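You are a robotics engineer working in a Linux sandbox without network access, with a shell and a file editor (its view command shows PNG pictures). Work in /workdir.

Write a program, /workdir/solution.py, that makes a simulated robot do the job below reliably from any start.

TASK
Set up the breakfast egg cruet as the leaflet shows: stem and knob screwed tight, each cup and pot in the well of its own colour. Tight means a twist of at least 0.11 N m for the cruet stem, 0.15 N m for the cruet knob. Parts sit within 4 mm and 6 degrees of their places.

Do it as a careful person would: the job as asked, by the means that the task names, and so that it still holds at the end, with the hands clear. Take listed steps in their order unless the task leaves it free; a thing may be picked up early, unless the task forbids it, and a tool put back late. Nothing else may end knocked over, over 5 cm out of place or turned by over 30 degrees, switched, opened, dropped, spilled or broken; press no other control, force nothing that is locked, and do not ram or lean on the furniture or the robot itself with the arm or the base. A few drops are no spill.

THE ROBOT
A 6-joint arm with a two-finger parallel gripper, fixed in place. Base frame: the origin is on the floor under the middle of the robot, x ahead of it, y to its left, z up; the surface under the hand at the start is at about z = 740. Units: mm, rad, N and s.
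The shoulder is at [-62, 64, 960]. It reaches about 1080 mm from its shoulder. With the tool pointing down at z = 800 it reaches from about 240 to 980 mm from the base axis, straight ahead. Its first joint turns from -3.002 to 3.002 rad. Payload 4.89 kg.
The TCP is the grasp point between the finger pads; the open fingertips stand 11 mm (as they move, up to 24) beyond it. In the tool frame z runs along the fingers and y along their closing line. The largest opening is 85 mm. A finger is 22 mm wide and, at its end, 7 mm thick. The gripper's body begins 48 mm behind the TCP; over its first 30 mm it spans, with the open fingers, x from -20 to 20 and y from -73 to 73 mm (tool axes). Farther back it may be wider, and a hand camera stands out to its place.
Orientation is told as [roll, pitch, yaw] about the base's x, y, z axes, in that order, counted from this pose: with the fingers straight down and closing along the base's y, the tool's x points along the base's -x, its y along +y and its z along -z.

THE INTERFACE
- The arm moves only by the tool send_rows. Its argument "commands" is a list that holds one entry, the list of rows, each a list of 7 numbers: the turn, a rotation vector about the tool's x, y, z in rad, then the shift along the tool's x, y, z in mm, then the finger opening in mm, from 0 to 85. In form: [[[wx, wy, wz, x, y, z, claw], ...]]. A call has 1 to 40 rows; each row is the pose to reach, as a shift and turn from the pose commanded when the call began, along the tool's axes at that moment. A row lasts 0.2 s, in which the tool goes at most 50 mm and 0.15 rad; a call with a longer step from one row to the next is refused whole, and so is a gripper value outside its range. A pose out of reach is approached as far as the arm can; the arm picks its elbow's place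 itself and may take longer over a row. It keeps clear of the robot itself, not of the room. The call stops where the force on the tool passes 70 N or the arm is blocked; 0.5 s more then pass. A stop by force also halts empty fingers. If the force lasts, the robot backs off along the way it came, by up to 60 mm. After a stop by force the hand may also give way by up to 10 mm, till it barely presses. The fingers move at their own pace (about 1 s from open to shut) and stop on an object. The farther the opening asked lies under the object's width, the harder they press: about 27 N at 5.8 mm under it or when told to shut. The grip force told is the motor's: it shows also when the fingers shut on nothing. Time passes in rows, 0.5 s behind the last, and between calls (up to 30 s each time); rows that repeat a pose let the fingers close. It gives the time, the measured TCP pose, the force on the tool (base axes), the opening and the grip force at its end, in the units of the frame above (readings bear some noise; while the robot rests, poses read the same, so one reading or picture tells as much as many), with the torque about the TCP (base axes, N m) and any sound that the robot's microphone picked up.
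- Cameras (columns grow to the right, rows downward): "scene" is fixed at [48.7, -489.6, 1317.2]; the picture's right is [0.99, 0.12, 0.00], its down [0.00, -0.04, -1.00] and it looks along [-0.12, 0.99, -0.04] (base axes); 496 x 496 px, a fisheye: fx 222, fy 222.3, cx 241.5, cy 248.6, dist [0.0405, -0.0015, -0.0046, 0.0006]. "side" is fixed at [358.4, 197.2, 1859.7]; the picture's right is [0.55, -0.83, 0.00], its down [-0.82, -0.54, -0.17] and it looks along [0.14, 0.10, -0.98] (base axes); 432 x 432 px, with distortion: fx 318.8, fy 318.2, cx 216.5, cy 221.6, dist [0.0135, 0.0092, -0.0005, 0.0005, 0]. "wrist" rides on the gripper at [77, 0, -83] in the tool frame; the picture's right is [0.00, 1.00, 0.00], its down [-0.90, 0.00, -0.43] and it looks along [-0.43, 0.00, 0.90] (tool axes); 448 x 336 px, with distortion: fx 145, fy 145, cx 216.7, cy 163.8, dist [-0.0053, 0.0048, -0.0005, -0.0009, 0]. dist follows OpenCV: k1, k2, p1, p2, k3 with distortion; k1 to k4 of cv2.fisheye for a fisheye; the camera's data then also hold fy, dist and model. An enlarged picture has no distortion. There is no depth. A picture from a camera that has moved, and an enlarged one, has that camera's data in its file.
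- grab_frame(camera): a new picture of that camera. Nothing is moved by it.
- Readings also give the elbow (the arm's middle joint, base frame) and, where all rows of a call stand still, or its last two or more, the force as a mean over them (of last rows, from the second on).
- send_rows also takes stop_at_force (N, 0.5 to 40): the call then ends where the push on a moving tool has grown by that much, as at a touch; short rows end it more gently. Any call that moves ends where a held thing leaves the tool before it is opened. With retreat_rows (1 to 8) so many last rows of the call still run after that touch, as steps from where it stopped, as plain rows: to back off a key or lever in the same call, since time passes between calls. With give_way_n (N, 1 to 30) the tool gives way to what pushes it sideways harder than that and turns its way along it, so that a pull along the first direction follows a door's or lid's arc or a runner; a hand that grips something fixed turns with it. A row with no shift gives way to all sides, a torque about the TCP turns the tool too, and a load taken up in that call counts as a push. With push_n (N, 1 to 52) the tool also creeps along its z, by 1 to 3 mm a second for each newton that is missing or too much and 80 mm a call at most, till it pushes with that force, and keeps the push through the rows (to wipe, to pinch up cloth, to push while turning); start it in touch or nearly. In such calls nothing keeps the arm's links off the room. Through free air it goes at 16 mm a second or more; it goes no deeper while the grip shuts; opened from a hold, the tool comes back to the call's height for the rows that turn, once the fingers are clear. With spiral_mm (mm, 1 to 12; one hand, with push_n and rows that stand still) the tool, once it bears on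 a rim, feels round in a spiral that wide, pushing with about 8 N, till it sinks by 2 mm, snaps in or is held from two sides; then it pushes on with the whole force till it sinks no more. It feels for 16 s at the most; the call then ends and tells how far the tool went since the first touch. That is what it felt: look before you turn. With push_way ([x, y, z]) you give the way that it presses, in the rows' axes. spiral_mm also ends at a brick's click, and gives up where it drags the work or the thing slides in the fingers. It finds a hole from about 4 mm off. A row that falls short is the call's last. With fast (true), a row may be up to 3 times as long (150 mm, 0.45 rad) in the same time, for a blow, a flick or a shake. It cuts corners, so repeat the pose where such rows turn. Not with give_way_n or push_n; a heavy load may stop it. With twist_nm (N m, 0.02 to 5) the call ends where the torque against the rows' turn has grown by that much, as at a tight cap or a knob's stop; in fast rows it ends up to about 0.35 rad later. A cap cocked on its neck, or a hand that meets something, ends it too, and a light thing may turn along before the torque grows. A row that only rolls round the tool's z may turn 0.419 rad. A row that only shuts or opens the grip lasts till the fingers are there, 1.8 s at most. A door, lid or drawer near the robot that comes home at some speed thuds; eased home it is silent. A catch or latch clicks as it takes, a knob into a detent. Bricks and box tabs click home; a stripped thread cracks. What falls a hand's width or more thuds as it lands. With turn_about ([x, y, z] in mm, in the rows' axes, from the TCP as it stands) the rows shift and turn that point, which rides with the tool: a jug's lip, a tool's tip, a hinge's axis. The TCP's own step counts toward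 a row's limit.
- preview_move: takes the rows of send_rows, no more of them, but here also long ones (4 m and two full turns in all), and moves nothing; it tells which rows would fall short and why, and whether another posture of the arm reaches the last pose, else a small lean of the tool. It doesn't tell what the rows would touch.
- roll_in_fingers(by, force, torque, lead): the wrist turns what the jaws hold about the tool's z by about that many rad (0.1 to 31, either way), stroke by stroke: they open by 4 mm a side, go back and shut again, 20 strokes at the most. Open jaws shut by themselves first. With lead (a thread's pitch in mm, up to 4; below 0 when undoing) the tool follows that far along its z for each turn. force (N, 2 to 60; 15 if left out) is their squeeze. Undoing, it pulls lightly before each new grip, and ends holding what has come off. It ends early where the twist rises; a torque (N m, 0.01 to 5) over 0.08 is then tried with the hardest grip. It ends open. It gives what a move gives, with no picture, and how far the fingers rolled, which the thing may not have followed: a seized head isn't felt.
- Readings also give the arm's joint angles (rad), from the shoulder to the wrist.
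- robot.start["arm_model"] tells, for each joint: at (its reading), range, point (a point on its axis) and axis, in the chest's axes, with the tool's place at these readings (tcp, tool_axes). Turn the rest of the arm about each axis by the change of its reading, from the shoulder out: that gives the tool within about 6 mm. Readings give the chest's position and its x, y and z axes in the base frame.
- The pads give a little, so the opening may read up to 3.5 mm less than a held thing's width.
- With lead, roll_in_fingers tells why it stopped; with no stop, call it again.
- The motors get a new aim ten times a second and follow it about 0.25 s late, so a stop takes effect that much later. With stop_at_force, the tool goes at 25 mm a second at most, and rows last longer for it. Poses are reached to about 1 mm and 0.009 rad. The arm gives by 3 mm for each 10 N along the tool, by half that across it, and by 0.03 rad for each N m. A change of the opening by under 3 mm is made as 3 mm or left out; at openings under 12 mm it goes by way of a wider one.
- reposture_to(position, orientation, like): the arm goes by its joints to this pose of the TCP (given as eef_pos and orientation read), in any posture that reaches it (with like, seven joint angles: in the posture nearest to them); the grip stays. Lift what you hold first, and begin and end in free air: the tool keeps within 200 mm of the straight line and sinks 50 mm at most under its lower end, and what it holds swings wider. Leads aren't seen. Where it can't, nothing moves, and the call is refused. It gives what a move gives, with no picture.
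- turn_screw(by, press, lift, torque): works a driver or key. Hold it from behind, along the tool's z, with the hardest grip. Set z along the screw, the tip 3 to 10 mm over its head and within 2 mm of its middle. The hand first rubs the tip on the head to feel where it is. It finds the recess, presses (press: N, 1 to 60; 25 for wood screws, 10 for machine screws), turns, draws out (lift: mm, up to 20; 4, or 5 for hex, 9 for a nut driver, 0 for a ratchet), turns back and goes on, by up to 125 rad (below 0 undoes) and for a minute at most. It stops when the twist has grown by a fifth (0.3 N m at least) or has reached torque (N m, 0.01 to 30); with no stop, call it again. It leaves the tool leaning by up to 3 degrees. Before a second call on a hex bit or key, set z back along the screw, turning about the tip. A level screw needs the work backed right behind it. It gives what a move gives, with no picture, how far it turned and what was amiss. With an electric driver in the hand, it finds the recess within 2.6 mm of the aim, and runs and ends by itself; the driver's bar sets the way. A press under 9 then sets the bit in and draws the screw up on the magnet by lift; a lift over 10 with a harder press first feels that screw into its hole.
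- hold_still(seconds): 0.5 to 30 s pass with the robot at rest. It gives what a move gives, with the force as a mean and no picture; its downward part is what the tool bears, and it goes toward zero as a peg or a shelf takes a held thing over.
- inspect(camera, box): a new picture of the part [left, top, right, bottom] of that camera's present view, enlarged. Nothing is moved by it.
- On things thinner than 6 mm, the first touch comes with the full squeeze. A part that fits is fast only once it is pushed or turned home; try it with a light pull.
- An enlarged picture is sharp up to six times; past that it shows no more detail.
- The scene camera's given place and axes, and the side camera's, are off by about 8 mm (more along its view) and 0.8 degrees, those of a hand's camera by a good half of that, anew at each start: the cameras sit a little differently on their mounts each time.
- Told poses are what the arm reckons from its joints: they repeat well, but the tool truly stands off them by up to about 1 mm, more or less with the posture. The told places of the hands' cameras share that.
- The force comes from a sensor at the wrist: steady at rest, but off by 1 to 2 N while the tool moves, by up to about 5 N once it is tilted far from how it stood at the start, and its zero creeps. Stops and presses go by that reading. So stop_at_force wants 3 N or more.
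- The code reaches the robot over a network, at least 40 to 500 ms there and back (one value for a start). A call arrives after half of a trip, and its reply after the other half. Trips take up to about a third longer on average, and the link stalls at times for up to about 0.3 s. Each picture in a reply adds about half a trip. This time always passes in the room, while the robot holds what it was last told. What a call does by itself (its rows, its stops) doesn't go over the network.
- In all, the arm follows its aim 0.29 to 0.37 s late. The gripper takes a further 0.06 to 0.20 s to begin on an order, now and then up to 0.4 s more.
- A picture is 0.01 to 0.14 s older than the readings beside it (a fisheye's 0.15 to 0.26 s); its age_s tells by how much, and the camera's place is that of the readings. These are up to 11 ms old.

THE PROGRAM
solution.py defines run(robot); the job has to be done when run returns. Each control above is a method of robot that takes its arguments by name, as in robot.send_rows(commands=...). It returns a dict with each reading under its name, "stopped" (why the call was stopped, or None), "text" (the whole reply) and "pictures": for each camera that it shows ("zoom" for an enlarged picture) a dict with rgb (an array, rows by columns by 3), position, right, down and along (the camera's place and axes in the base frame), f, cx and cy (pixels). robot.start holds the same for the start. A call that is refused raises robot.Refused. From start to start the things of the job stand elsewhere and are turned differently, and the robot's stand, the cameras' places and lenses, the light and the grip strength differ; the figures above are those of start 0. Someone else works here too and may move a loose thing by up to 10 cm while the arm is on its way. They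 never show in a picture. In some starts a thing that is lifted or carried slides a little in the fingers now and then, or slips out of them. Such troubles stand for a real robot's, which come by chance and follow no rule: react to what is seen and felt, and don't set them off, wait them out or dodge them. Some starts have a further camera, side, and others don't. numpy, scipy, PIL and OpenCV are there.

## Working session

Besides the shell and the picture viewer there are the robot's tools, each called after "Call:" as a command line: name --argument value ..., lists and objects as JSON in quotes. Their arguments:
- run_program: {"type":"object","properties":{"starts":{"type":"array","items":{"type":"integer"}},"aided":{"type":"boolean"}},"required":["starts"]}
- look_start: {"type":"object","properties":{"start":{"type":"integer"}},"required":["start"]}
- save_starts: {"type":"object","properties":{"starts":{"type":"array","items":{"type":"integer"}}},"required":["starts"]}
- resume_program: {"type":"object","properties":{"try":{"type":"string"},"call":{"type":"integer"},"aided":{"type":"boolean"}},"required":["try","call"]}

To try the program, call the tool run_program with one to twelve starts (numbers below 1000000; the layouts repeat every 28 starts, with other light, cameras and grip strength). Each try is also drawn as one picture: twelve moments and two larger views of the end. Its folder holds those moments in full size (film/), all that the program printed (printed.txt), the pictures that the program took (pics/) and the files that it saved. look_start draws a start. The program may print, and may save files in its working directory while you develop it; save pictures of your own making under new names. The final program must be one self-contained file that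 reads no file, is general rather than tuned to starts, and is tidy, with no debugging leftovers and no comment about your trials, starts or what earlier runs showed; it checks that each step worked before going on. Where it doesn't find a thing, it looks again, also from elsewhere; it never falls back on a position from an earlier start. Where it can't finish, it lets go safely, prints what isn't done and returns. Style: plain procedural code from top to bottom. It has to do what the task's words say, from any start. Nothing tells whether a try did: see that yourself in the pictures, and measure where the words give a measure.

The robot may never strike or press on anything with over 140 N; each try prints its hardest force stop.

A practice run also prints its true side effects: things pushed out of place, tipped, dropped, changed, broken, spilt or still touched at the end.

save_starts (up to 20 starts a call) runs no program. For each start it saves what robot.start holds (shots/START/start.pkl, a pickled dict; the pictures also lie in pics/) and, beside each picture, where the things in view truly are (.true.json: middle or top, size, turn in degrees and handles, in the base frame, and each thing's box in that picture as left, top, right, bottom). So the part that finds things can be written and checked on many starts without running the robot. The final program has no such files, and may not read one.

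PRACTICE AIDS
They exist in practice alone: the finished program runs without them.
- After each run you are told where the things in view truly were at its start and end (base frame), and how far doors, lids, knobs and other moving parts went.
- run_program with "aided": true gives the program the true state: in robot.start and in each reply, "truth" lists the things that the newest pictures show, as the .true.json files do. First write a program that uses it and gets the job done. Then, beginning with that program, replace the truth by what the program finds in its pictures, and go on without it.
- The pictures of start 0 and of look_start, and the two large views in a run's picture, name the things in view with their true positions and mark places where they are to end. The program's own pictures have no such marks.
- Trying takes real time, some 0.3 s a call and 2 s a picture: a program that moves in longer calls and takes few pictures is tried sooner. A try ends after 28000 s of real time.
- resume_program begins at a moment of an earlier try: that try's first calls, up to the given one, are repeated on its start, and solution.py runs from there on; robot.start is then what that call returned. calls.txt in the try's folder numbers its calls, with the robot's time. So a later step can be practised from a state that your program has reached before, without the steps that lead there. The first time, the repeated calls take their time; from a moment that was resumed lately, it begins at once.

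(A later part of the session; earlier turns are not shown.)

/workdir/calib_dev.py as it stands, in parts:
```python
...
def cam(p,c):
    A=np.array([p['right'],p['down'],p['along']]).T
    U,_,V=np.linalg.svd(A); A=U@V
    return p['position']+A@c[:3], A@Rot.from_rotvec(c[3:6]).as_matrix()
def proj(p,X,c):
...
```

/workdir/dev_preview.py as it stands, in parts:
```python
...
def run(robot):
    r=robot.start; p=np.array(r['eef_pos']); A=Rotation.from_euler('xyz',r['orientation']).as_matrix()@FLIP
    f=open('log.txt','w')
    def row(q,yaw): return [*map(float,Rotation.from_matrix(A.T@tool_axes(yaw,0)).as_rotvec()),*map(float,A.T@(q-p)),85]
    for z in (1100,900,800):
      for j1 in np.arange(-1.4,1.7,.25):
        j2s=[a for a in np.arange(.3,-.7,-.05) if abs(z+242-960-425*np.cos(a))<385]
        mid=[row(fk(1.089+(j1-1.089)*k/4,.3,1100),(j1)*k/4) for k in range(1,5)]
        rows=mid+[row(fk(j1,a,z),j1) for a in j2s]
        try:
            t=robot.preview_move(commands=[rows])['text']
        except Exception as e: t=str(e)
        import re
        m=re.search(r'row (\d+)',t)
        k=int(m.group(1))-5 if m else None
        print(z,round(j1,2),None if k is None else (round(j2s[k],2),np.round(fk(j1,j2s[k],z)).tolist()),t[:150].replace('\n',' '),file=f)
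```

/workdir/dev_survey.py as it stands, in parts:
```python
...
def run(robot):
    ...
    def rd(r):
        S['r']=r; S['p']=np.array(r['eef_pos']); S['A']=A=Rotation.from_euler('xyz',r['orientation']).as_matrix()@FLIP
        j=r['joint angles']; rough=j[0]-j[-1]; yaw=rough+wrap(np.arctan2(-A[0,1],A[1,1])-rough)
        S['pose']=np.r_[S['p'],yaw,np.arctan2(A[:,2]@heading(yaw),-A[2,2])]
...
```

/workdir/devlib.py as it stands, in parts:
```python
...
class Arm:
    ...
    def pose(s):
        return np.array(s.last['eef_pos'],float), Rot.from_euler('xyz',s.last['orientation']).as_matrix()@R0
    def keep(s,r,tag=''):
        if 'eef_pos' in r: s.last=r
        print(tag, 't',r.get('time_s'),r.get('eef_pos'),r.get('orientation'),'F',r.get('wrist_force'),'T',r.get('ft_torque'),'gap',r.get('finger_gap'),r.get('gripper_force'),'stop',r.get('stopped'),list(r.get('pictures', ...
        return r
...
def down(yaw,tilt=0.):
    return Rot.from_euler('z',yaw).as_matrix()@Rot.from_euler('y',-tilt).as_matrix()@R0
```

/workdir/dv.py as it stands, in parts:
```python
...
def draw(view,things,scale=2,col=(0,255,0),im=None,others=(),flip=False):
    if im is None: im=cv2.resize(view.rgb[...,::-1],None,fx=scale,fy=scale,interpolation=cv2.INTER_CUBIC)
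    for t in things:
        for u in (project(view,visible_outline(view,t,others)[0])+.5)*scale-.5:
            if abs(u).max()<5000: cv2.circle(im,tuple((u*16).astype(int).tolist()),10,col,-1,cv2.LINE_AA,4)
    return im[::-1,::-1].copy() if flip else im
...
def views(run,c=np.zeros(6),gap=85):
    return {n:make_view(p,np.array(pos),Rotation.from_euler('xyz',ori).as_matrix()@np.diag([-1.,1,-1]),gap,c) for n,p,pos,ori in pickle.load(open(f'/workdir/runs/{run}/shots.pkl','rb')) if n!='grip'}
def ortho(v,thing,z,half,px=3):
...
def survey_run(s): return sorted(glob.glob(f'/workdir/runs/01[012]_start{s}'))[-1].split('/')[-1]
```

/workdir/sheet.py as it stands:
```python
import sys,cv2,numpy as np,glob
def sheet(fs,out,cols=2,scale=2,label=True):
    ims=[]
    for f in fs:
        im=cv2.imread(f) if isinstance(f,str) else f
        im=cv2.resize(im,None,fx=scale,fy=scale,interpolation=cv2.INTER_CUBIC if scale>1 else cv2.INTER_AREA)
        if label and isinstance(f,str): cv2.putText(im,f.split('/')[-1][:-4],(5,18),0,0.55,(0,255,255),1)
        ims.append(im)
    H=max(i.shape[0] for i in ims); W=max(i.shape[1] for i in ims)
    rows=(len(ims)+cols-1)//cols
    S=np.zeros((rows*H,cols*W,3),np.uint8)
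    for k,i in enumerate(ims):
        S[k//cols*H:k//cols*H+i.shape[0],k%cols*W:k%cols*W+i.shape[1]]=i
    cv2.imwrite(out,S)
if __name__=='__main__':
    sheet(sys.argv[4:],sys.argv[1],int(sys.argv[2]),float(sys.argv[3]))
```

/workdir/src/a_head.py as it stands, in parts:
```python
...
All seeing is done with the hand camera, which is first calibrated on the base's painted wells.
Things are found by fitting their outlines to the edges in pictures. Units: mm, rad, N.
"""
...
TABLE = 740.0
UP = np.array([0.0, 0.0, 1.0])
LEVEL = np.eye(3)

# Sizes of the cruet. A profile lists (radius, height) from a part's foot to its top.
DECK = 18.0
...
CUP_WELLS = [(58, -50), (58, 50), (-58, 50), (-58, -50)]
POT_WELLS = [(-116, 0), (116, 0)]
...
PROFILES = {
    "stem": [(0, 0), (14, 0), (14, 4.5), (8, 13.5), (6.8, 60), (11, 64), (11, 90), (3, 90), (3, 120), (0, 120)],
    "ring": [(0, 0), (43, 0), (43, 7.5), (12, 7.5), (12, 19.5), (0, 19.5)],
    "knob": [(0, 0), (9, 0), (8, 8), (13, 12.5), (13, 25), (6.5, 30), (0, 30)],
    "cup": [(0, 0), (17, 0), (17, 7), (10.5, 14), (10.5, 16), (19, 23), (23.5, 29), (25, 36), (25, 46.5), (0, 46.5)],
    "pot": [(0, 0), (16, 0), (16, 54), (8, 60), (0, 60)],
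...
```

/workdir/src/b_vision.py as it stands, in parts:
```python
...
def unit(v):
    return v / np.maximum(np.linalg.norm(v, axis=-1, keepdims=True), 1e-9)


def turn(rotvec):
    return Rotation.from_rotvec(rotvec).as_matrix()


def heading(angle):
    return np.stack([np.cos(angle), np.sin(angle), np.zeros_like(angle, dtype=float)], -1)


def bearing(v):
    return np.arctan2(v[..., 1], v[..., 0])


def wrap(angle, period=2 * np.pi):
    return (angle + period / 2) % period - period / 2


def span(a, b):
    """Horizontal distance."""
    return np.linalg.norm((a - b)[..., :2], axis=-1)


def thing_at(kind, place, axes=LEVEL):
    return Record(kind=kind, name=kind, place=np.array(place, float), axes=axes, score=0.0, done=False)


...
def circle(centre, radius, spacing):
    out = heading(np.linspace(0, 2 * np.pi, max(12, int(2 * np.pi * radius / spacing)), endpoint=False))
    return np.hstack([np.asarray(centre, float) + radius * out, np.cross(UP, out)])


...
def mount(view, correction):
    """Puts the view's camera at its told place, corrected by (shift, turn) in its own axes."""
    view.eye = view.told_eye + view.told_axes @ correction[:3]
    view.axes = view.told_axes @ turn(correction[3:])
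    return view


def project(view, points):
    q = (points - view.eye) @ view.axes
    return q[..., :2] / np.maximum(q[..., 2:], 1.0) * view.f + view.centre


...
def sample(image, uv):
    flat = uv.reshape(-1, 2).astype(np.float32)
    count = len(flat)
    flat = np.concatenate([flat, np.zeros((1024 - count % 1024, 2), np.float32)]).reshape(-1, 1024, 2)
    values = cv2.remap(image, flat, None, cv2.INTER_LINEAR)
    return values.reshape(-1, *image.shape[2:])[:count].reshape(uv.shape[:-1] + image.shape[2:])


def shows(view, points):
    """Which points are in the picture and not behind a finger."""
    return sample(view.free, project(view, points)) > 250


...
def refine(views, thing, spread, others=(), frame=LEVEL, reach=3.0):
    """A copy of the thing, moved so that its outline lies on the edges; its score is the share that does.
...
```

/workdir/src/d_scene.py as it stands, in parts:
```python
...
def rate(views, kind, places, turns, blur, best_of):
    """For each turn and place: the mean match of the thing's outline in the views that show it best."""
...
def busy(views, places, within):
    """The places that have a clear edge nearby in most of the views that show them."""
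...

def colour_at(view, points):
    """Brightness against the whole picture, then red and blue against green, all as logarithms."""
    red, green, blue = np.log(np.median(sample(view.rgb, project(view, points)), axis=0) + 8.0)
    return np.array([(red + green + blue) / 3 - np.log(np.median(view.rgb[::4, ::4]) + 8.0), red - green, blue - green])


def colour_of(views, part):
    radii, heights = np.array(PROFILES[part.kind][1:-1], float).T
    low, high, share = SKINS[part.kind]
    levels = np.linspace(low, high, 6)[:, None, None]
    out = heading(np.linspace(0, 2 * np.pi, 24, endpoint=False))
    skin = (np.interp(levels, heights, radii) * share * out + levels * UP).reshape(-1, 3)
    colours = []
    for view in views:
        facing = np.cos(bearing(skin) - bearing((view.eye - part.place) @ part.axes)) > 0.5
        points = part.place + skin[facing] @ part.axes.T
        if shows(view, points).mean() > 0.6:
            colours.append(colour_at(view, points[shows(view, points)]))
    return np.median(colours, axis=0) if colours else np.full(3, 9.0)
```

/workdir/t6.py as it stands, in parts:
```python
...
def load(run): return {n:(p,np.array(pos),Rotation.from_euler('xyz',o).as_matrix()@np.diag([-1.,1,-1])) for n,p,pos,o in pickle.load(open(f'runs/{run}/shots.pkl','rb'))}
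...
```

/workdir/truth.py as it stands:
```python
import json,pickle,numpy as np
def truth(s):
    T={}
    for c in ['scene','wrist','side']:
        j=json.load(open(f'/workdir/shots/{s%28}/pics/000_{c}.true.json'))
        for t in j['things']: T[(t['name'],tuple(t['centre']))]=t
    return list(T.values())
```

View /workdir/v/a.png

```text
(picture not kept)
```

```bash
cd /workdir && cat > t7.py <<'E'
from dv import *
ims=[]
for s in map(int,sys.argv[1:]):
    c,B=pickle.load(open(f'v/boards{s}.pkl','rb')); B=[Record(**b) for b in B]
    V=views(survey_run(s),c)
    for n in ('st1a','st2a','st2b','st3a','st3b','st4a','st4b','st5a'):
        ims.append(draw(V[n],B,1,flip=True))
sheet(ims,'v/a.png',4,0.85)
E
python3 t7.py 21 25
```

```text
(no output)
```

View /workdir/v/a.png

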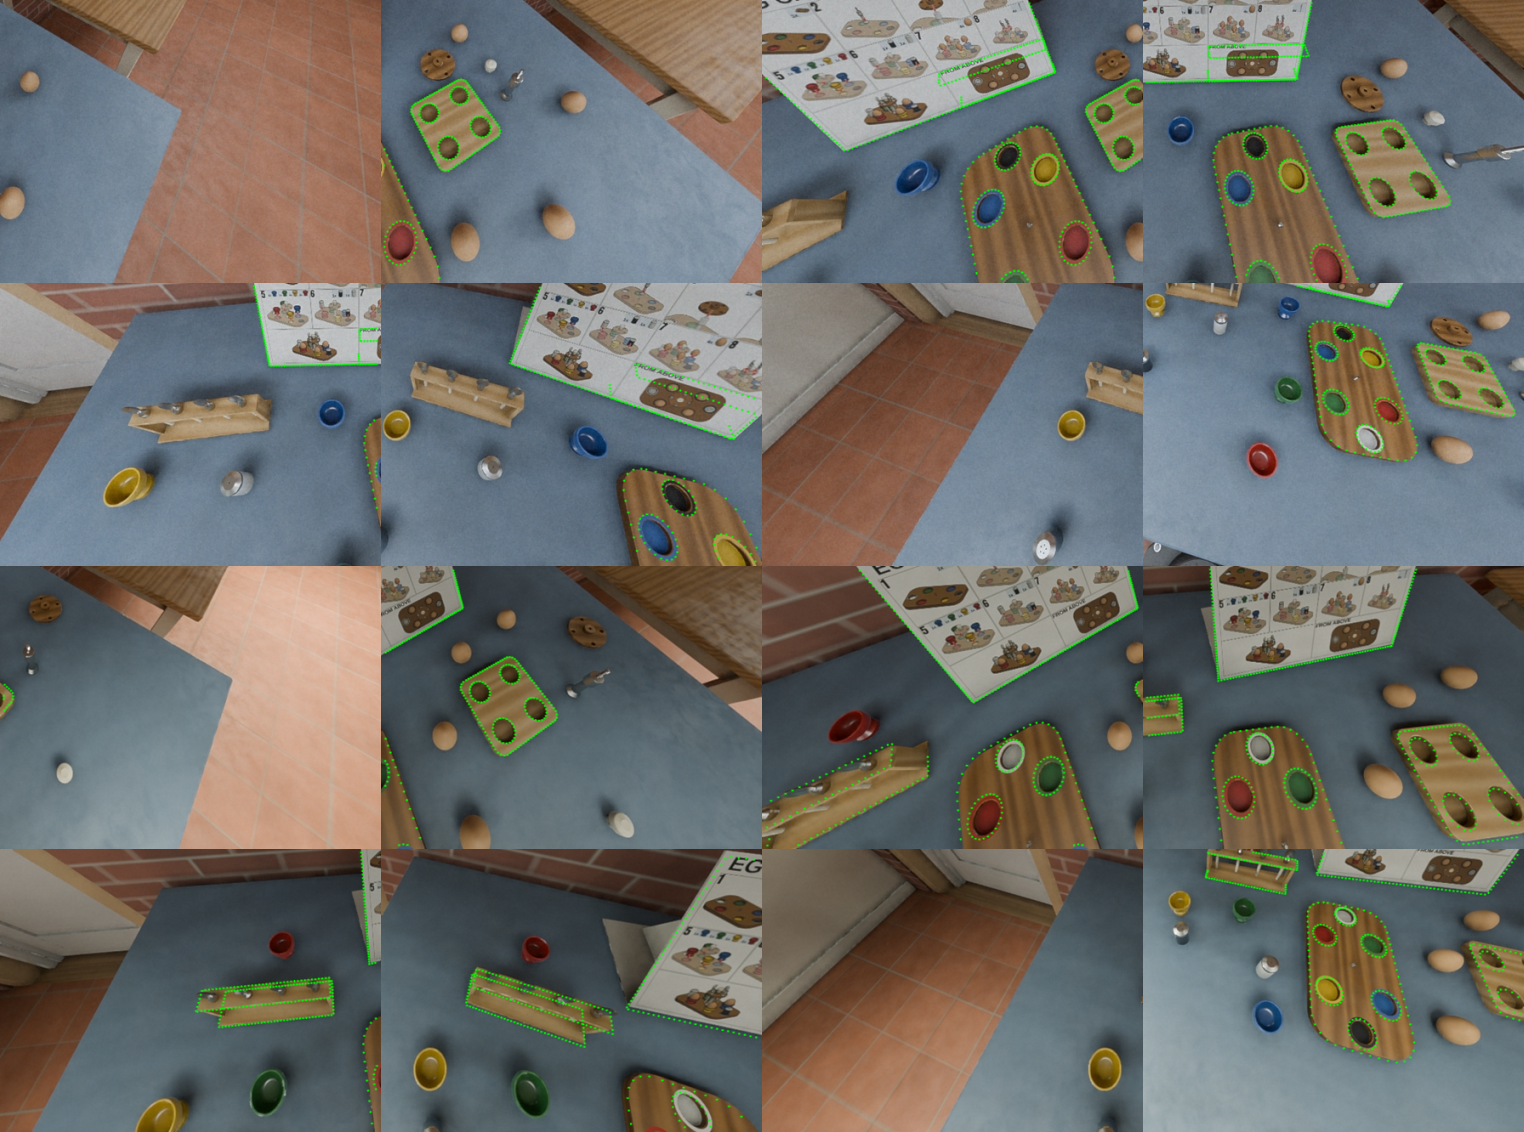

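```bash
cd /workdir && cat > src/c_arm.py <<'E'


# ---------------------------------------------------------------- the arm's shape and reach
# A pose is (x, y, z, yaw, lean): the closing line stays level, the fingers lean towards heading(yaw).
# The yaw is not wrapped, so that it tells how far the wrist is wound.

def tool_axes(poses):
    ahead, sin, cos = heading(poses[..., 3]), np.sin(poses[..., 4:]), np.cos(poses[..., 4:])
    return np.stack([-cos * ahead - sin * UP, np.cross(UP, ahead), sin * ahead - cos * UP], -1)


def shifted(poses, shift):
    return np.concatenate([poses[..., :3] + shift, poses[..., 3:]], -1)


def backed(poses, distance):
    """The poses drawn back along the fingers."""
    return shifted(poses, -distance * tool_axes(poses)[..., 2])


def fingertip(gap):
    """How far the fingertips stand beyond the TCP."""
    return np.interp(gap, [0, 32, 43, 50, 65, 85], [24.5, 23.8, 22.7, 21.5, 18, 11])


def posture(poses):
    """Whether the arm can take the poses, how far its wrist is wound, and points along its links."""
    axes = tool_axes(poses)
    hand = poses[..., :3] - 242 * axes[..., 2]
    swing = bearing(hand - SHOULDER) - np.arcsin(np.minimum(1, 134 / span(hand, SHOULDER)))
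    left = heading(swing + np.pi / 2)
    link = unit(np.cross(axes[..., 2], left))
    wrist = hand - 100 * link - 127 * left
    ahead, above = ((wrist - SHOULDER) * heading(swing)).sum(-1), wrist[..., 2] - SHOULDER[2]
    stretch = np.hypot(ahead, above)
    nod = np.arctan2(ahead, above) - np.arccos(np.clip((425 ** 2 + stretch ** 2 - 392 ** 2) / (850 * stretch), -1, 1))
    elbow = SHOULDER + 425 * (np.sin(nod)[..., None] * heading(swing) + np.cos(nod)[..., None] * UP) + 7 * left
    rough = swing - poses[..., 3]
    wound = rough + wrap(np.arctan2((link * axes[..., 1]).sum(-1), -(link * axes[..., 0]).sum(-1)) - rough)
    possible = (stretch < 804) & (np.abs(wound) < 2.98) & (nod > 0.17 * np.abs(swing) - 0.36) & (span(poses[..., :3], SHOULDER) > 290)
    links = [hand, hand - 100 * link, wrist, 0.75 * wrist + 0.25 * elbow, (wrist + elbow) / 2]
    return Record(possible=possible, wound=wound, links=np.stack(links, -2))


def within_reach(pose, inward=0.0):
    """The nearest possible pose on the line to the shoulder, after a step inward."""
    steps = np.array(sorted(np.arange(-400, 301, 10), key=abs))[:, None] - inward
    poses = shifted(np.tile(pose, (len(steps), 1)), steps * heading(bearing(pose[:3] - SHOULDER)))
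    return poses[posture(poses).possible.argmax()]


def hand_balls(gap):
    """The gripper as balls (x, y, z, radius) in the tool's frame."""
    tip, half = fingertip(gap), gap / 2
    balls = [(0, 0, -78, 31), (0, 0, -110, 40), (0, 0, -150, 40), (0, 0, -195, 40), (-36, 0, -90, 25),
             (84, 0, -96, 22), (55, 0, -110, 12)]
    for x, y in product((-1, 1), (-1, 1)):
        balls += [(7 * x, y * (half + 3.75), tip - depth, 4.5) for depth in (4.5, 13, 23, 34)]
        balls += [(0, y * (half + 8), tip - 22 + 10 * x, 7.5), (9 * x, y * (half + 10), tip - 46, 11),
                  (9 * x, y * (half + 22), tip - 46, 11), (9 * x, y * (half / 2 + 40), tip - 68, 11),
                  (9 * x, y * 58, tip - 90, 12)]
    return np.array(balls, float)


def blocks_of(thing):
    """Upright blocks that hold the thing: (x, y, yaw, half length, half width, margin, top)."""
    if thing.kind in PROFILES:
        lying = np.hypot(*thing.axes[:2, 2])
        corners = PROFILES[thing.kind][1:-1] + [(11, 116)] * (thing.kind == "spoon")
        return [(*on(thing, 0, 0, h)[:2], 0, 0, 0, r, on(thing, 0, 0, h)[2] + r * lying) for r, h in corners]
    return [(*on(thing, x, 0, 0)[:2], bearing(thing.axes[:, 0]), *size, thing.place[2] + top)
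            for x, *size, top in BLOCKS[thing.kind]]


def clearance(job, poses, gap, spare=(), loaded=False):
    """For each pose: the least distance of arm, hand and load from the table and all things but the spared."""
    balls = hand_balls(gap)
    if loaded and job.held:
        rims = np.vstack([circle([0, 0, h], r, 99)[:, :3] for r, h in PROFILES[job.held.kind][1:-1]])
        balls = np.vstack([balls, np.c_[job.hold.place + rims @ job.hold.axes.T, np.zeros(len(rims))]])
    centres = poses[:, None, :3] + balls[:, :3] @ tool_axes(poses).transpose(0, 2, 1)
    centres = np.concatenate([centres, posture(poses).links], 1)
    radii = np.r_[balls[:, 3], 55, 55, 55, 45, 45]
    room = centres[..., 2] - TABLE
    for thing in job.things:
        if thing is job.held or any(thing is other for other in spare):
            continue
        for x, y, yaw, length, width, margin, top in blocks_of(thing):
            local = np.abs((centres[..., :2] - [x, y]) @ np.array([[np.cos(yaw), -np.sin(yaw)], [np.sin(yaw), np.cos(yaw)]]))
            beside = np.hypot(np.maximum(local[..., 0] - length, 0), np.maximum(local[..., 1] - width, 0)) - margin
            over = centres[..., 2] - top
            room = np.minimum(room, np.where((beside > 0) & (over > 0), np.hypot(beside, over), np.maximum(beside, over)))
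    return (room - radii).min(1)


# ---------------------------------------------------------------- moving

class Stuck(Exception):
    """A step that could not be done."""


def read(job, reply):
    """Takes over a reply's readings; a held part goes with the hand."""
    job.axes = Rotation.from_euler("xyz", reply["orientation"]).as_matrix() @ np.diag([-1.0, 1.0, -1.0])
    rough = reply["joint angles"][0] - reply["joint angles"][-1]
    yaw = rough + wrap(bearing(job.axes[:, 1]) - np.pi / 2 - rough)
    job.pose = np.r_[reply["eef_pos"], yaw, np.arctan2(job.axes[:, 2] @ heading(yaw), -job.axes[2, 2])]
    job.gap, job.stopped, job.force = reply["finger_gap"], reply["stopped"], np.array(reply["wrist_force"], float)
    if job.held:
        job.held.place, job.held.axes = job.pose[:3] + job.axes @ job.hold.place, job.axes @ job.hold.axes


def follow(job, poses, **options):
    """Sends the hand along the poses with the present opening; False where a call was stopped."""
    for first in range(0, len(poses), 20):
        batch = np.asarray(poses[first:first + 20])
        rows = np.c_[Rotation.from_matrix(job.axes.T @ tool_axes(batch)).as_rotvec(),
                     (batch[:, :3] - job.pose[:3]) @ job.axes, np.full(len(batch), job.opening)]
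        read(job, job.robot.send_rows(commands=[rows.tolist()], **options))
        if job.stopped or np.linalg.norm(job.pose[:3] - batch[-1, :3]) > 15:
            return False
    return True


def line(start, end, step=35.0, swing=False):
    """Poses after the start up to the end: straight, or swinging round the shoulder."""
    def polar(pose):
        return np.r_[span(pose[:3], SHOULDER), bearing(pose[:3] - SHOULDER), pose[2:]]

    count = max(1.15 * np.linalg.norm(end[:3] - start[:3]) / step, 290 * np.linalg.norm(end[3:] - start[3:]) / step)
    shares = np.linspace(0, 1, int(count) + 2)[1:, None]
    if not swing:
        return start + shares * (end - start)
    path = polar(start) + shares * (polar(end) - polar(start))
    return np.c_[(SHOULDER + path[:, :1] * heading(path[:, 1]))[:, :2], path[:, 2:]]


def settle(job, goal):
    """Takes out what is left between the hand and a pose close by."""
    for _ in range(2):
        if np.abs((goal - job.pose) * [1, 1, 1, 70, 70]).max() > 0.3:
            follow(job, [*line(job.pose, goal), goal])


def route(job, goal, spare):
    """A clear path to the goal: straight if it is near, else up, over and down."""
    ends = clearance(job, np.array([job.pose, goal]), job.opening, spare, True)
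    need, best = min(18.0, ends.min() - 1), (-np.inf, None)
    lowest = TABLE + 85 + (job.pose[2] - job.held.place[2] if job.held else 25)
    ways = [[job.pose, goal]] * bool(np.abs((goal - job.pose) * [1, 1, 0.2, 100, 100]).max() < 30)
    for rise, inward in product((0, 30, 60, 100, 150, 220), (0, 70, 160)):
        height = max(job.pose[2], goal[2], lowest) + rise
        ways.append([job.pose] + [within_reach(np.r_[p[:2], height, p[3:]], inward) for p in (job.pose, goal)] + [goal])
    for way in ways:
        legs = [line(a, b, 12.0, k == 1) for k, (a, b) in enumerate(zip(way, way[1:]))]
        if not posture(np.vstack(legs[1:] or legs)).possible.all():
            continue
        rooms = [clearance(job, leg, job.opening, spare, True).min() for leg in legs]
        slack = min(room - (18 if k == 1 else need) for k, room in enumerate(rooms))
        if slack > best[0]:
            best = slack, way
        if slack >= 0:
            break
    if best[0] < 1 - need - 10:
        raise Stuck("there is no clear way for the arm")
    way = best[1]
    return [pose for k, (a, b) in enumerate(zip(way, way[1:])) for pose in (*line(a, b, swing=k == 1), b)]


def travel(job, goal, spare=()):
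    """Goes through free air to the goal; gives up early if a held part is lost."""
    for _ in range(4):
        follow(job, route(job, goal, spare))
        if job.held and job.gap < GRIPS[job.held.kind][1] / 2:
            return
        if np.abs((goal - job.pose) * [1, 1, 1, 200, 200]).max() < 8:
            return
    raise Stuck("the arm does not get where it should")


def feel(job, goal, step, force=4.0):
    """Creeps straight to the goal; True where it touches something on the way."""
    return not follow(job, line(job.pose, goal, step), stop_at_force=force)


def set_opening(job, opening):
    job.opening = float(opening)
    read(job, job.robot.send_rows(commands=[[[0.0] * 6 + [job.opening]] * 2]))


# ---------------------------------------------------------------- taking pictures

def lens_of(job, picture):
    """The hand camera of an unenlarged picture, in the tool's frame."""
    view = make_view(job, picture)
    return Record(eye=(view.eye - job.pose[:3]) @ job.axes, axes=job.axes.T @ view.axes, f=view.f, centre=view.centre)


def blank(view, points):
    cv2.fillConvexPoly(view.free, cv2.convexHull(np.clip(project(view, points), -2e4, 2e4).astype(np.int32)), 0)


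def make_view(job, picture):
    """A hand camera picture with its camera, and a mask of what the gripper leaves free."""
    left, _, right = np.linalg.svd(np.column_stack([picture["right"], picture["down"], picture["along"]]))
    view = Record(rgb=picture["rgb"], f=float(picture["f"]), centre=np.array([picture["cx"], picture["cy"]], float),
                  told_eye=np.array(picture["position"], float), told_axes=left @ right)
    mount(view, job.correction)
    view.free = np.zeros(view.rgb.shape[:2], np.uint8)
    view.free[3:-3, 3:-3] = 255
    half, tip = job.gap / 2, fingertip(job.gap)
    blocks = [product((-38, 38), (-45, 45), (-47, -70))]
    for side in (-1, 1):
        blocks.append(product((-12, 12), (side * half, side * (half + 15)), (tip + 1, tip - 40)))
        blocks.append(product((-20, 20), (side * half, side * (half + 50)), (tip - 36, -70)))
    for corners in blocks:
        blank(view, job.pose[:3] + np.array(list(corners), float) @ job.axes.T)
    return view


def look(job, box=(0, 0, 448, 336)):
    return make_view(job, job.robot.inspect(camera="wrist", box=[int(n) for n in box])["pictures"]["zoom"])


def close_up(job, points, margin):
    """An enlarged picture of the points and a margin (mm) round them."""
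    view = Record(eye=job.pose[:3] + job.axes @ job.lens.eye, axes=job.axes @ job.lens.axes, f=job.lens.f, centre=job.lens.centre)
    uv = np.clip(project(view, (np.array(points)[:, None] + margin * np.vstack([LEVEL, -LEVEL])).reshape(-1, 3)), 0, [448, 336])
    half = np.array([4, 3]) * np.clip((np.ptp(uv, axis=0) / [8, 6]).max(), 9.5, 56)
    centre = np.clip((uv.min(0) + uv.max(0)) / 2, half, [448, 336] - half)
    return look(job, np.r_[centre - half, centre + half])
E
python3 - <<'E'
s=open('/workdir/src/a_head.py').read()
s=s.replace('''LEVEL = np.eye(3)
''','''LEVEL = np.eye(3)
SHOULDER = np.array([60.0, 0.0, 960.0])
''')
s+='''# A colour is (brightness against the picture, red against green, blue against green), as logarithms.
COLOURS = {"red": (-0.5, 0.8, -0.1), "yellow": (-0.1, 0.17, -0.7), "green": (-0.5, -0.45, -0.4),
           "blue": (-0.45, -0.5, 0.37), "white": (0.2, 0.03, -0.05), "black": (-1.0, -0.05, 0.05),
           "steel": (-0.3, 0.0, 0.0), "wood": (-0.47, 0.37, -0.5), "shell": (0.03, 0.22, -0.3)}
# The parts in the leaflet's order; the spoons, which stand in a rack, come after them.
PARTS = [("stem", "steel"), ("ring", "wood"), ("knob", "white"), ("cup", "red"), ("cup", "yellow"), ("cup", "green"),
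         ("cup", "blue"), ("pot", "white"), ("pot", "black")] + [("egg", "shell")] * 4
# How a part is held: at this height over its foot, where it has this width.
GRIPS = {"stem": (69, 22), "ring": (15, 24), "knob": (17, 26), "cup": (38, 50), "pot": (33, 32), "egg": (24, 42),
         "spoon": (97, 22)}
# Furniture as blocks: (middle along its x, half length, half width, margin, height). A wall stands behind the leaflet.
BLOCKS = {
    "base": [(0, 99, 39, 46, DECK), (0, 0, 0, 3, 30)],
    "tray": [(0, 54, 54, 16, 18)],
    "rack": [(0, 105, 16, 0, 84), (-103, 2, 30, 0, 84), (103, 2, 30, 0, 84), (0, 105, 30, 0, 6)],
    "leaflet": [(95 + 9.1 * k, 95 - 9.1 * k, 212, 0, 33 * (k + 1)) for k in range(8)] + [(290, 100, 2000, 0, 2000)],
}
'''
open('/workdir/src/a_head.py','w').write(s)
s=open('/workdir/dv.py').read()
s=s.replace('''make_view(p,np.array(pos),Rotation.from_euler('xyz',ori).as_matrix()@np.diag([-1.,1,-1]),gap,c)''','''make_view(Record(pose=np.array(pos),axes=Rotation.from_euler('xyz',ori).as_matrix()@np.diag([-1.,1,-1]),gap=gap,correction=c),p)''')
open('/workdir/dv.py','w').write(s)
E
cat > t8.py <<'E'
from dv import *
R=[]
for s in range(28):
    c,B=pickle.load(open(f'v/boards{s}.pkl','rb')); B=[Record(**b) for b in B]
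    V=views(survey_run(s),c); T=truth(s); W=[v for n,v in V.items() if n[0]!='c']
    for t in T:
        k=t['name'].split()[-1]
        if k in ('cup','pot','egg','ring'):
            p=thing_at(k,[*t['centre'][:2],TABLE]); 
            R.append((t['name'],*colour_of(W,p)))
    for at in CUP_WELLS+POT_WELLS:
        R.append(('well',*colour_at(V['cal0'],circle(on(B[0],*at,DECK),22.5 if at in CUP_WELLS else 20.5,3)[:,:3])))
for n in sorted({r[0] for r in R}):
    a=np.array([r[1:] for r in R if r[0]==n])
    if n!='well': print(n,np.median(a,0),a.min(0),a.max(0))
    else:
        ref=np.array([COLOURS[k] for k in ('red','yellow','green','blue','white','black')])
        lab=np.linalg.norm((a[:,None]-ref)*[.5,1,1],axis=2).argmin(1)
        for k in range(6): print('well',k,(lab==k).sum(),np.median(a[lab==k],0),a[lab==k].min(0),a[lab==k].max(0))
E
python3 t8.py
```

```text
blue egg cup [-0.78 -0.58  0.46] [-1.01 -0.85  0.37] [-0.47 -0.29  0.54]
boiled egg [ 0.13  0.21 -0.28] [-0.06  0.09 -0.42] [ 0.29  0.33 -0.16]
green egg cup [-0.89 -0.48 -0.53] [-1.1  -0.66 -0.63] [-0.7  -0.34 -0.37]
pepper pot [-1.02 -0.14  0.12] [-1.29 -0.25 -0.26] [-0.04  0.22  0.2 ]
red egg cup [-1.    1.13 -0.26] [-1.29  0.43 -0.41] [-0.16  1.28 -0.05]
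salt pot [ 0.18 -0.01 -0.  ] [ 0.02 -0.1  -0.16] [0.28 0.11 0.07]
spoon ring [-0.36  0.34 -0.51] [-0.7   0.23 -0.65] [-0.21  0.43 -0.36]
well 0 28 [-0.29  0.82 -0.2 ] [-0.51  0.6  -0.48] [-0.15  1.09 -0.05]
well 1 28 [ 0.11  0.18 -0.73] [-0.    0.09 -1.35] [ 0.23  0.27 -0.47]
well 2 28 [-0.3  -0.33 -0.46] [-0.4  -0.43 -0.59] [-0.1  -0.19 -0.22]
well 3 28 [-0.19 -0.33  0.36] [-0.34 -0.46  0.29] [-0.04 -0.12  0.44]
well 4 34 [ 0.46  0.02 -0.02] [-0.41 -0.08 -0.1 ] [0.76 0.14 0.03]
well 5 22 [-0.87  0.19 -0.16] [-1.11 -0.01 -0.39] [-0.4   0.35  0.01]
yellow egg cup [-0.64  0.25 -1.75] [-0.93  0.14 -2.27] [-0.21  0.35 -0.7 ]
```

```bash
cd /workdir && python3 - <<'E'
s=open('/workdir/src/d_scene.py').read()
i=s.index('def colour_at')
s=s[:i]+'''def colour_at(view, points):
    """Brightness against the whole picture, then red and blue against green."""
    red, green, blue = np.log(np.median(sample(view.rgb, project(view, points)), axis=0) + 8.0)
    tint = np.array([red - green, blue - green])
    brightness = (red + green + blue) / 3 - np.log(np.median(view.rgb[::4, ::4]) + 8.0)
    return np.r_[0.4 * brightness, tint / (0.5 + np.linalg.norm(tint))]


def colour_of(views, part):
    """The part's colour in the three views that show most of its side."""
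    radii, heights = np.array(PROFILES[part.kind][1:-1], float).T
    low, high, share = SKINS[part.kind]
    levels = np.linspace(low, high, 6)[:, None, None]
    out = heading(np.linspace(0, 2 * np.pi, 24, endpoint=False))
    skin = (np.interp(levels, heights, radii) * share * out + levels * UP).reshape(-1, 3)
    colours = []
    for view in sorted(views, key=lambda view: abs(unit(view.eye - part.place) @ part.axes[:, 2])):
        facing = np.cos(bearing(skin) - bearing((view.eye - part.place) @ part.axes)) > 0.5
        points = part.place + skin[facing] @ part.axes.T
        if shows(view, points).mean() > 0.6:
            colours.append(colour_at(view, points[shows(view, points)]))
    return np.median(colours[:3], axis=0) if colours else np.full(3, 9.0)


def candidates(views, kind, places, count):
    """The most likely things of a kind that stand at these places, fitted and with their colours."""
    scores, found = rate(views, kind, places, [LEVEL], 1.0, min(3, len(views)))[0], []
    while len(found) < count and len(places) and scores.max() > 0.1:
        thing = refine(views, thing_at(kind, places[scores.argmax()]), [3, 3, 0, 0, 0, 0])
        thing.score, thing.tint = (thing.score + scores.max()) / 2, colour_of(views, thing)
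        found.append(thing)
        scores[span(places, places[scores.argmax()]) < 20] = -1
    return found


def likeness(candidate, part):
    return candidate.score - 0.8 * max(0.0, np.linalg.norm(candidate.tint - COLOURS[part.colour]) - 0.15)


def vacant(places, things, margin):
    """The places that lie at least a margin away from all the things."""
    for x, y, yaw, length, width, radius, _ in [block for thing in things for block in blocks_of(thing)]:
        local = np.abs((places - [x, y, 0]) @ turn(yaw * UP))
        places = places[np.hypot(np.maximum(local[:, 0] - length, 0), np.maximum(local[:, 1] - width, 0)) > radius + margin]
    return places


def identify(job, views, parts, places):
    """Finds these parts at the places, the clearest first; returns those that it did not find."""
    job.things = [thing for thing in job.things if all(thing is not part for part in parts)]
    places = busy(views, vacant(places, job.things, 5), 25)
    offers = []
    for kind in {part.kind for part in parts}:
        wanted = [part for part in parts if part.kind == kind]
        offers += [(likeness(found, part), found, part) for found in candidates(views, kind, places, len(wanted) + 6) for part in wanted]
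    for merit, found, part in sorted(offers, key=lambda offer: -offer[0]):
        room = max(r for r, _ in PROFILES[part.kind]) - 4
        if merit > 0.35 and all(thing is not part for thing in job.things) and len(vacant(found.place[None], job.things, room)):
            part.place, part.axes, part.score = found.place, found.axes, merit
            job.things.append(part)
    return [part for part in parts if all(thing is not part for thing in job.things)]
'''
open('/workdir/src/d_scene.py','w').write(s)
E
cat > t8.py <<'E'
from dv import *
R=[]
for s in range(28):
    c,B=pickle.load(open(f'v/boards{s}.pkl','rb')); B=[Record(**b) for b in B]
    V=views(survey_run(s),c); T=truth(s); W=[v for n,v in V.items() if n[0]!='c']
    for t in T:
        k=t['name'].split()[-1]
        if k in ('cup','pot','egg','ring'):
            p=thing_at(k,[*t['centre'][:2],TABLE]); 
            R.append((t['name'],*colour_of(W,p)))
    C=[colour_at(V['cal0'],circle(on(B[0],*at,WELL_FLOOR),8,3)[:,:3]) for at in CUP_WELLS+POT_WELLS]
    for n,c in zip(('green','yellow','red','blue'),sorted(C[:4],key=lambda c:np.arctan2(c[2],c[1]))): R.append(('well '+n,*c))
    for n,c in zip(('black','white'),sorted(C[4:],key=lambda c:c[0])): R.append(('well '+n,*c))
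for n in sorted({r[0] for r in R}):
    a=np.array([r[1:] for r in R if r[0]==n])
    print(n,np.median(a,0),a.min(0),a.max(0))
E
python3 t8.py
```

```text
blue egg cup [-0.29 -0.48  0.36] [-0.45 -0.57  0.33] [-0.18 -0.34  0.42]
boiled egg [ 0.05  0.25 -0.33] [-0.03  0.13 -0.41] [ 0.13  0.33 -0.23]
green egg cup [-0.32 -0.4  -0.43] [-0.44 -0.49 -0.51] [-0.21 -0.3  -0.29]
pepper pot [-0.42 -0.2   0.17] [-0.54 -0.32 -0.44] [-0.04  0.26  0.29]
red egg cup [-0.38  0.67 -0.14] [-0.52  0.46 -0.24] [-0.06  0.7  -0.06]
salt pot [ 0.07 -0.01 -0.01] [-0.03 -0.16 -0.3 ] [0.11 0.21 0.12]
spoon ring [-0.15  0.3  -0.46] [-0.28  0.22 -0.53] [-0.09  0.34 -0.39]
well black [-0.43  0.04  0.  ] [-0.58 -0.14 -0.15] [-0.15  0.29  0.16]
well blue [-0.16 -0.45  0.35] [-0.23 -0.51  0.31] [-0.07 -0.31  0.39]
well green [-0.19 -0.39 -0.39] [-0.29 -0.47 -0.49] [-0.08 -0.34 -0.24]
well red [-0.17  0.63 -0.1 ] [-0.32  0.57 -0.21] [-0.1   0.69  0.01]
well white [ 0.12  0.03 -0.05] [ 0.08 -0.14 -0.16] [0.22 0.14 0.07]
well yellow [-0.04  0.13 -0.66] [-0.2   0.07 -0.79] [ 0.05  0.18 -0.52]
yellow egg cup [-0.25  0.11 -0.77] [-0.39  0.06 -0.81] [-0.06  0.18 -0.57]
```

```bash
cd /workdir && sed -i 's|tint / (0.5 + np.linalg.norm(tint))\]|tint / np.hypot(0.8, np.linalg.norm(tint))]|; s|colours\[:3\], axis=0|colours[:5], axis=0|; s|in the three views that show most|in the views that show most|' src/d_scene.py && python3 t8.py && cat > t7.py <<'E'
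from dv import *
ims=[]
for s in range(28):
    c,B=pickle.load(open(f'v/boards{s}.pkl','rb'))
    V=views(survey_run(s),c); T=truth(s); W=[v for n,v in V.items() if n[0]!='c']
    for t in T:
        if t['name']=='pepper pot':
            p=thing_at('pot',[*t['centre'][:2],TABLE]); c=colour_of(W,p)
            if c[0]>-.3:
                print(s,c)
                for v in W:
                    if shows(v,on(p,0,0,20)):
                        u=project(v,on(p,0,0,25)); ims.append(cv2.getRectSubPix(v.rgb[...,::-1].copy(),(60,60),tuple(u))[::-1,::-1])
sheet(ims,'v/a.png',10,2)
E
python3 t7.py
```

```text
blue egg cup [-0.3  -0.54  0.42] [-0.45 -0.66  0.37] [-0.19 -0.31  0.46]
boiled egg [ 0.05  0.24 -0.32] [-0.03  0.11 -0.44] [ 0.12  0.35 -0.19]
green egg cup [-0.35 -0.45 -0.48] [-0.44 -0.57 -0.58] [-0.24 -0.35 -0.37]
pepper pot [-0.42 -0.17  0.14] [-0.53 -0.3  -0.47] [-0.01  0.28  0.22]
red egg cup [-0.41  0.79 -0.18] [-0.55  0.47 -0.26] [-0.06  0.83 -0.06]
salt pot [ 0.07 -0.01 -0.01] [-0.02 -0.12 -0.25] [0.11 0.17 0.08]
spoon ring [-0.15  0.33 -0.51] [-0.28  0.24 -0.59] [-0.09  0.39 -0.4 ]
well black [-0.43  0.02  0.  ] [-0.58 -0.1  -0.12] [-0.15  0.25  0.12]
well blue [-0.16 -0.51  0.4 ] [-0.23 -0.58  0.34] [-0.07 -0.31  0.44]
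well green [-0.19 -0.44 -0.43] [-0.29 -0.53 -0.56] [-0.08 -0.37 -0.24]
well red [-0.17  0.74 -0.12] [-0.32  0.63 -0.25] [-0.1   0.81  0.01]
well white [ 0.12  0.02 -0.03] [ 0.08 -0.1  -0.12] [0.22 0.11 0.05]
well yellow [-0.04  0.15 -0.78] [-0.2   0.09 -0.92] [ 0.05  0.21 -0.57]
yellow egg cup [-0.26  0.13 -0.9 ] [-0.39  0.07 -0.94] [-0.08  0.18 -0.65]
4 [-0.01 -0.19  0.14]
6 [-0.29 -0.18  0.12]
13 [-0.22 -0.26  0.22]
19 [-0.07  0.28 -0.47]
22 [-0.13 -0.26  0.21]
25 [-0.28 -0.2   0.09]
```

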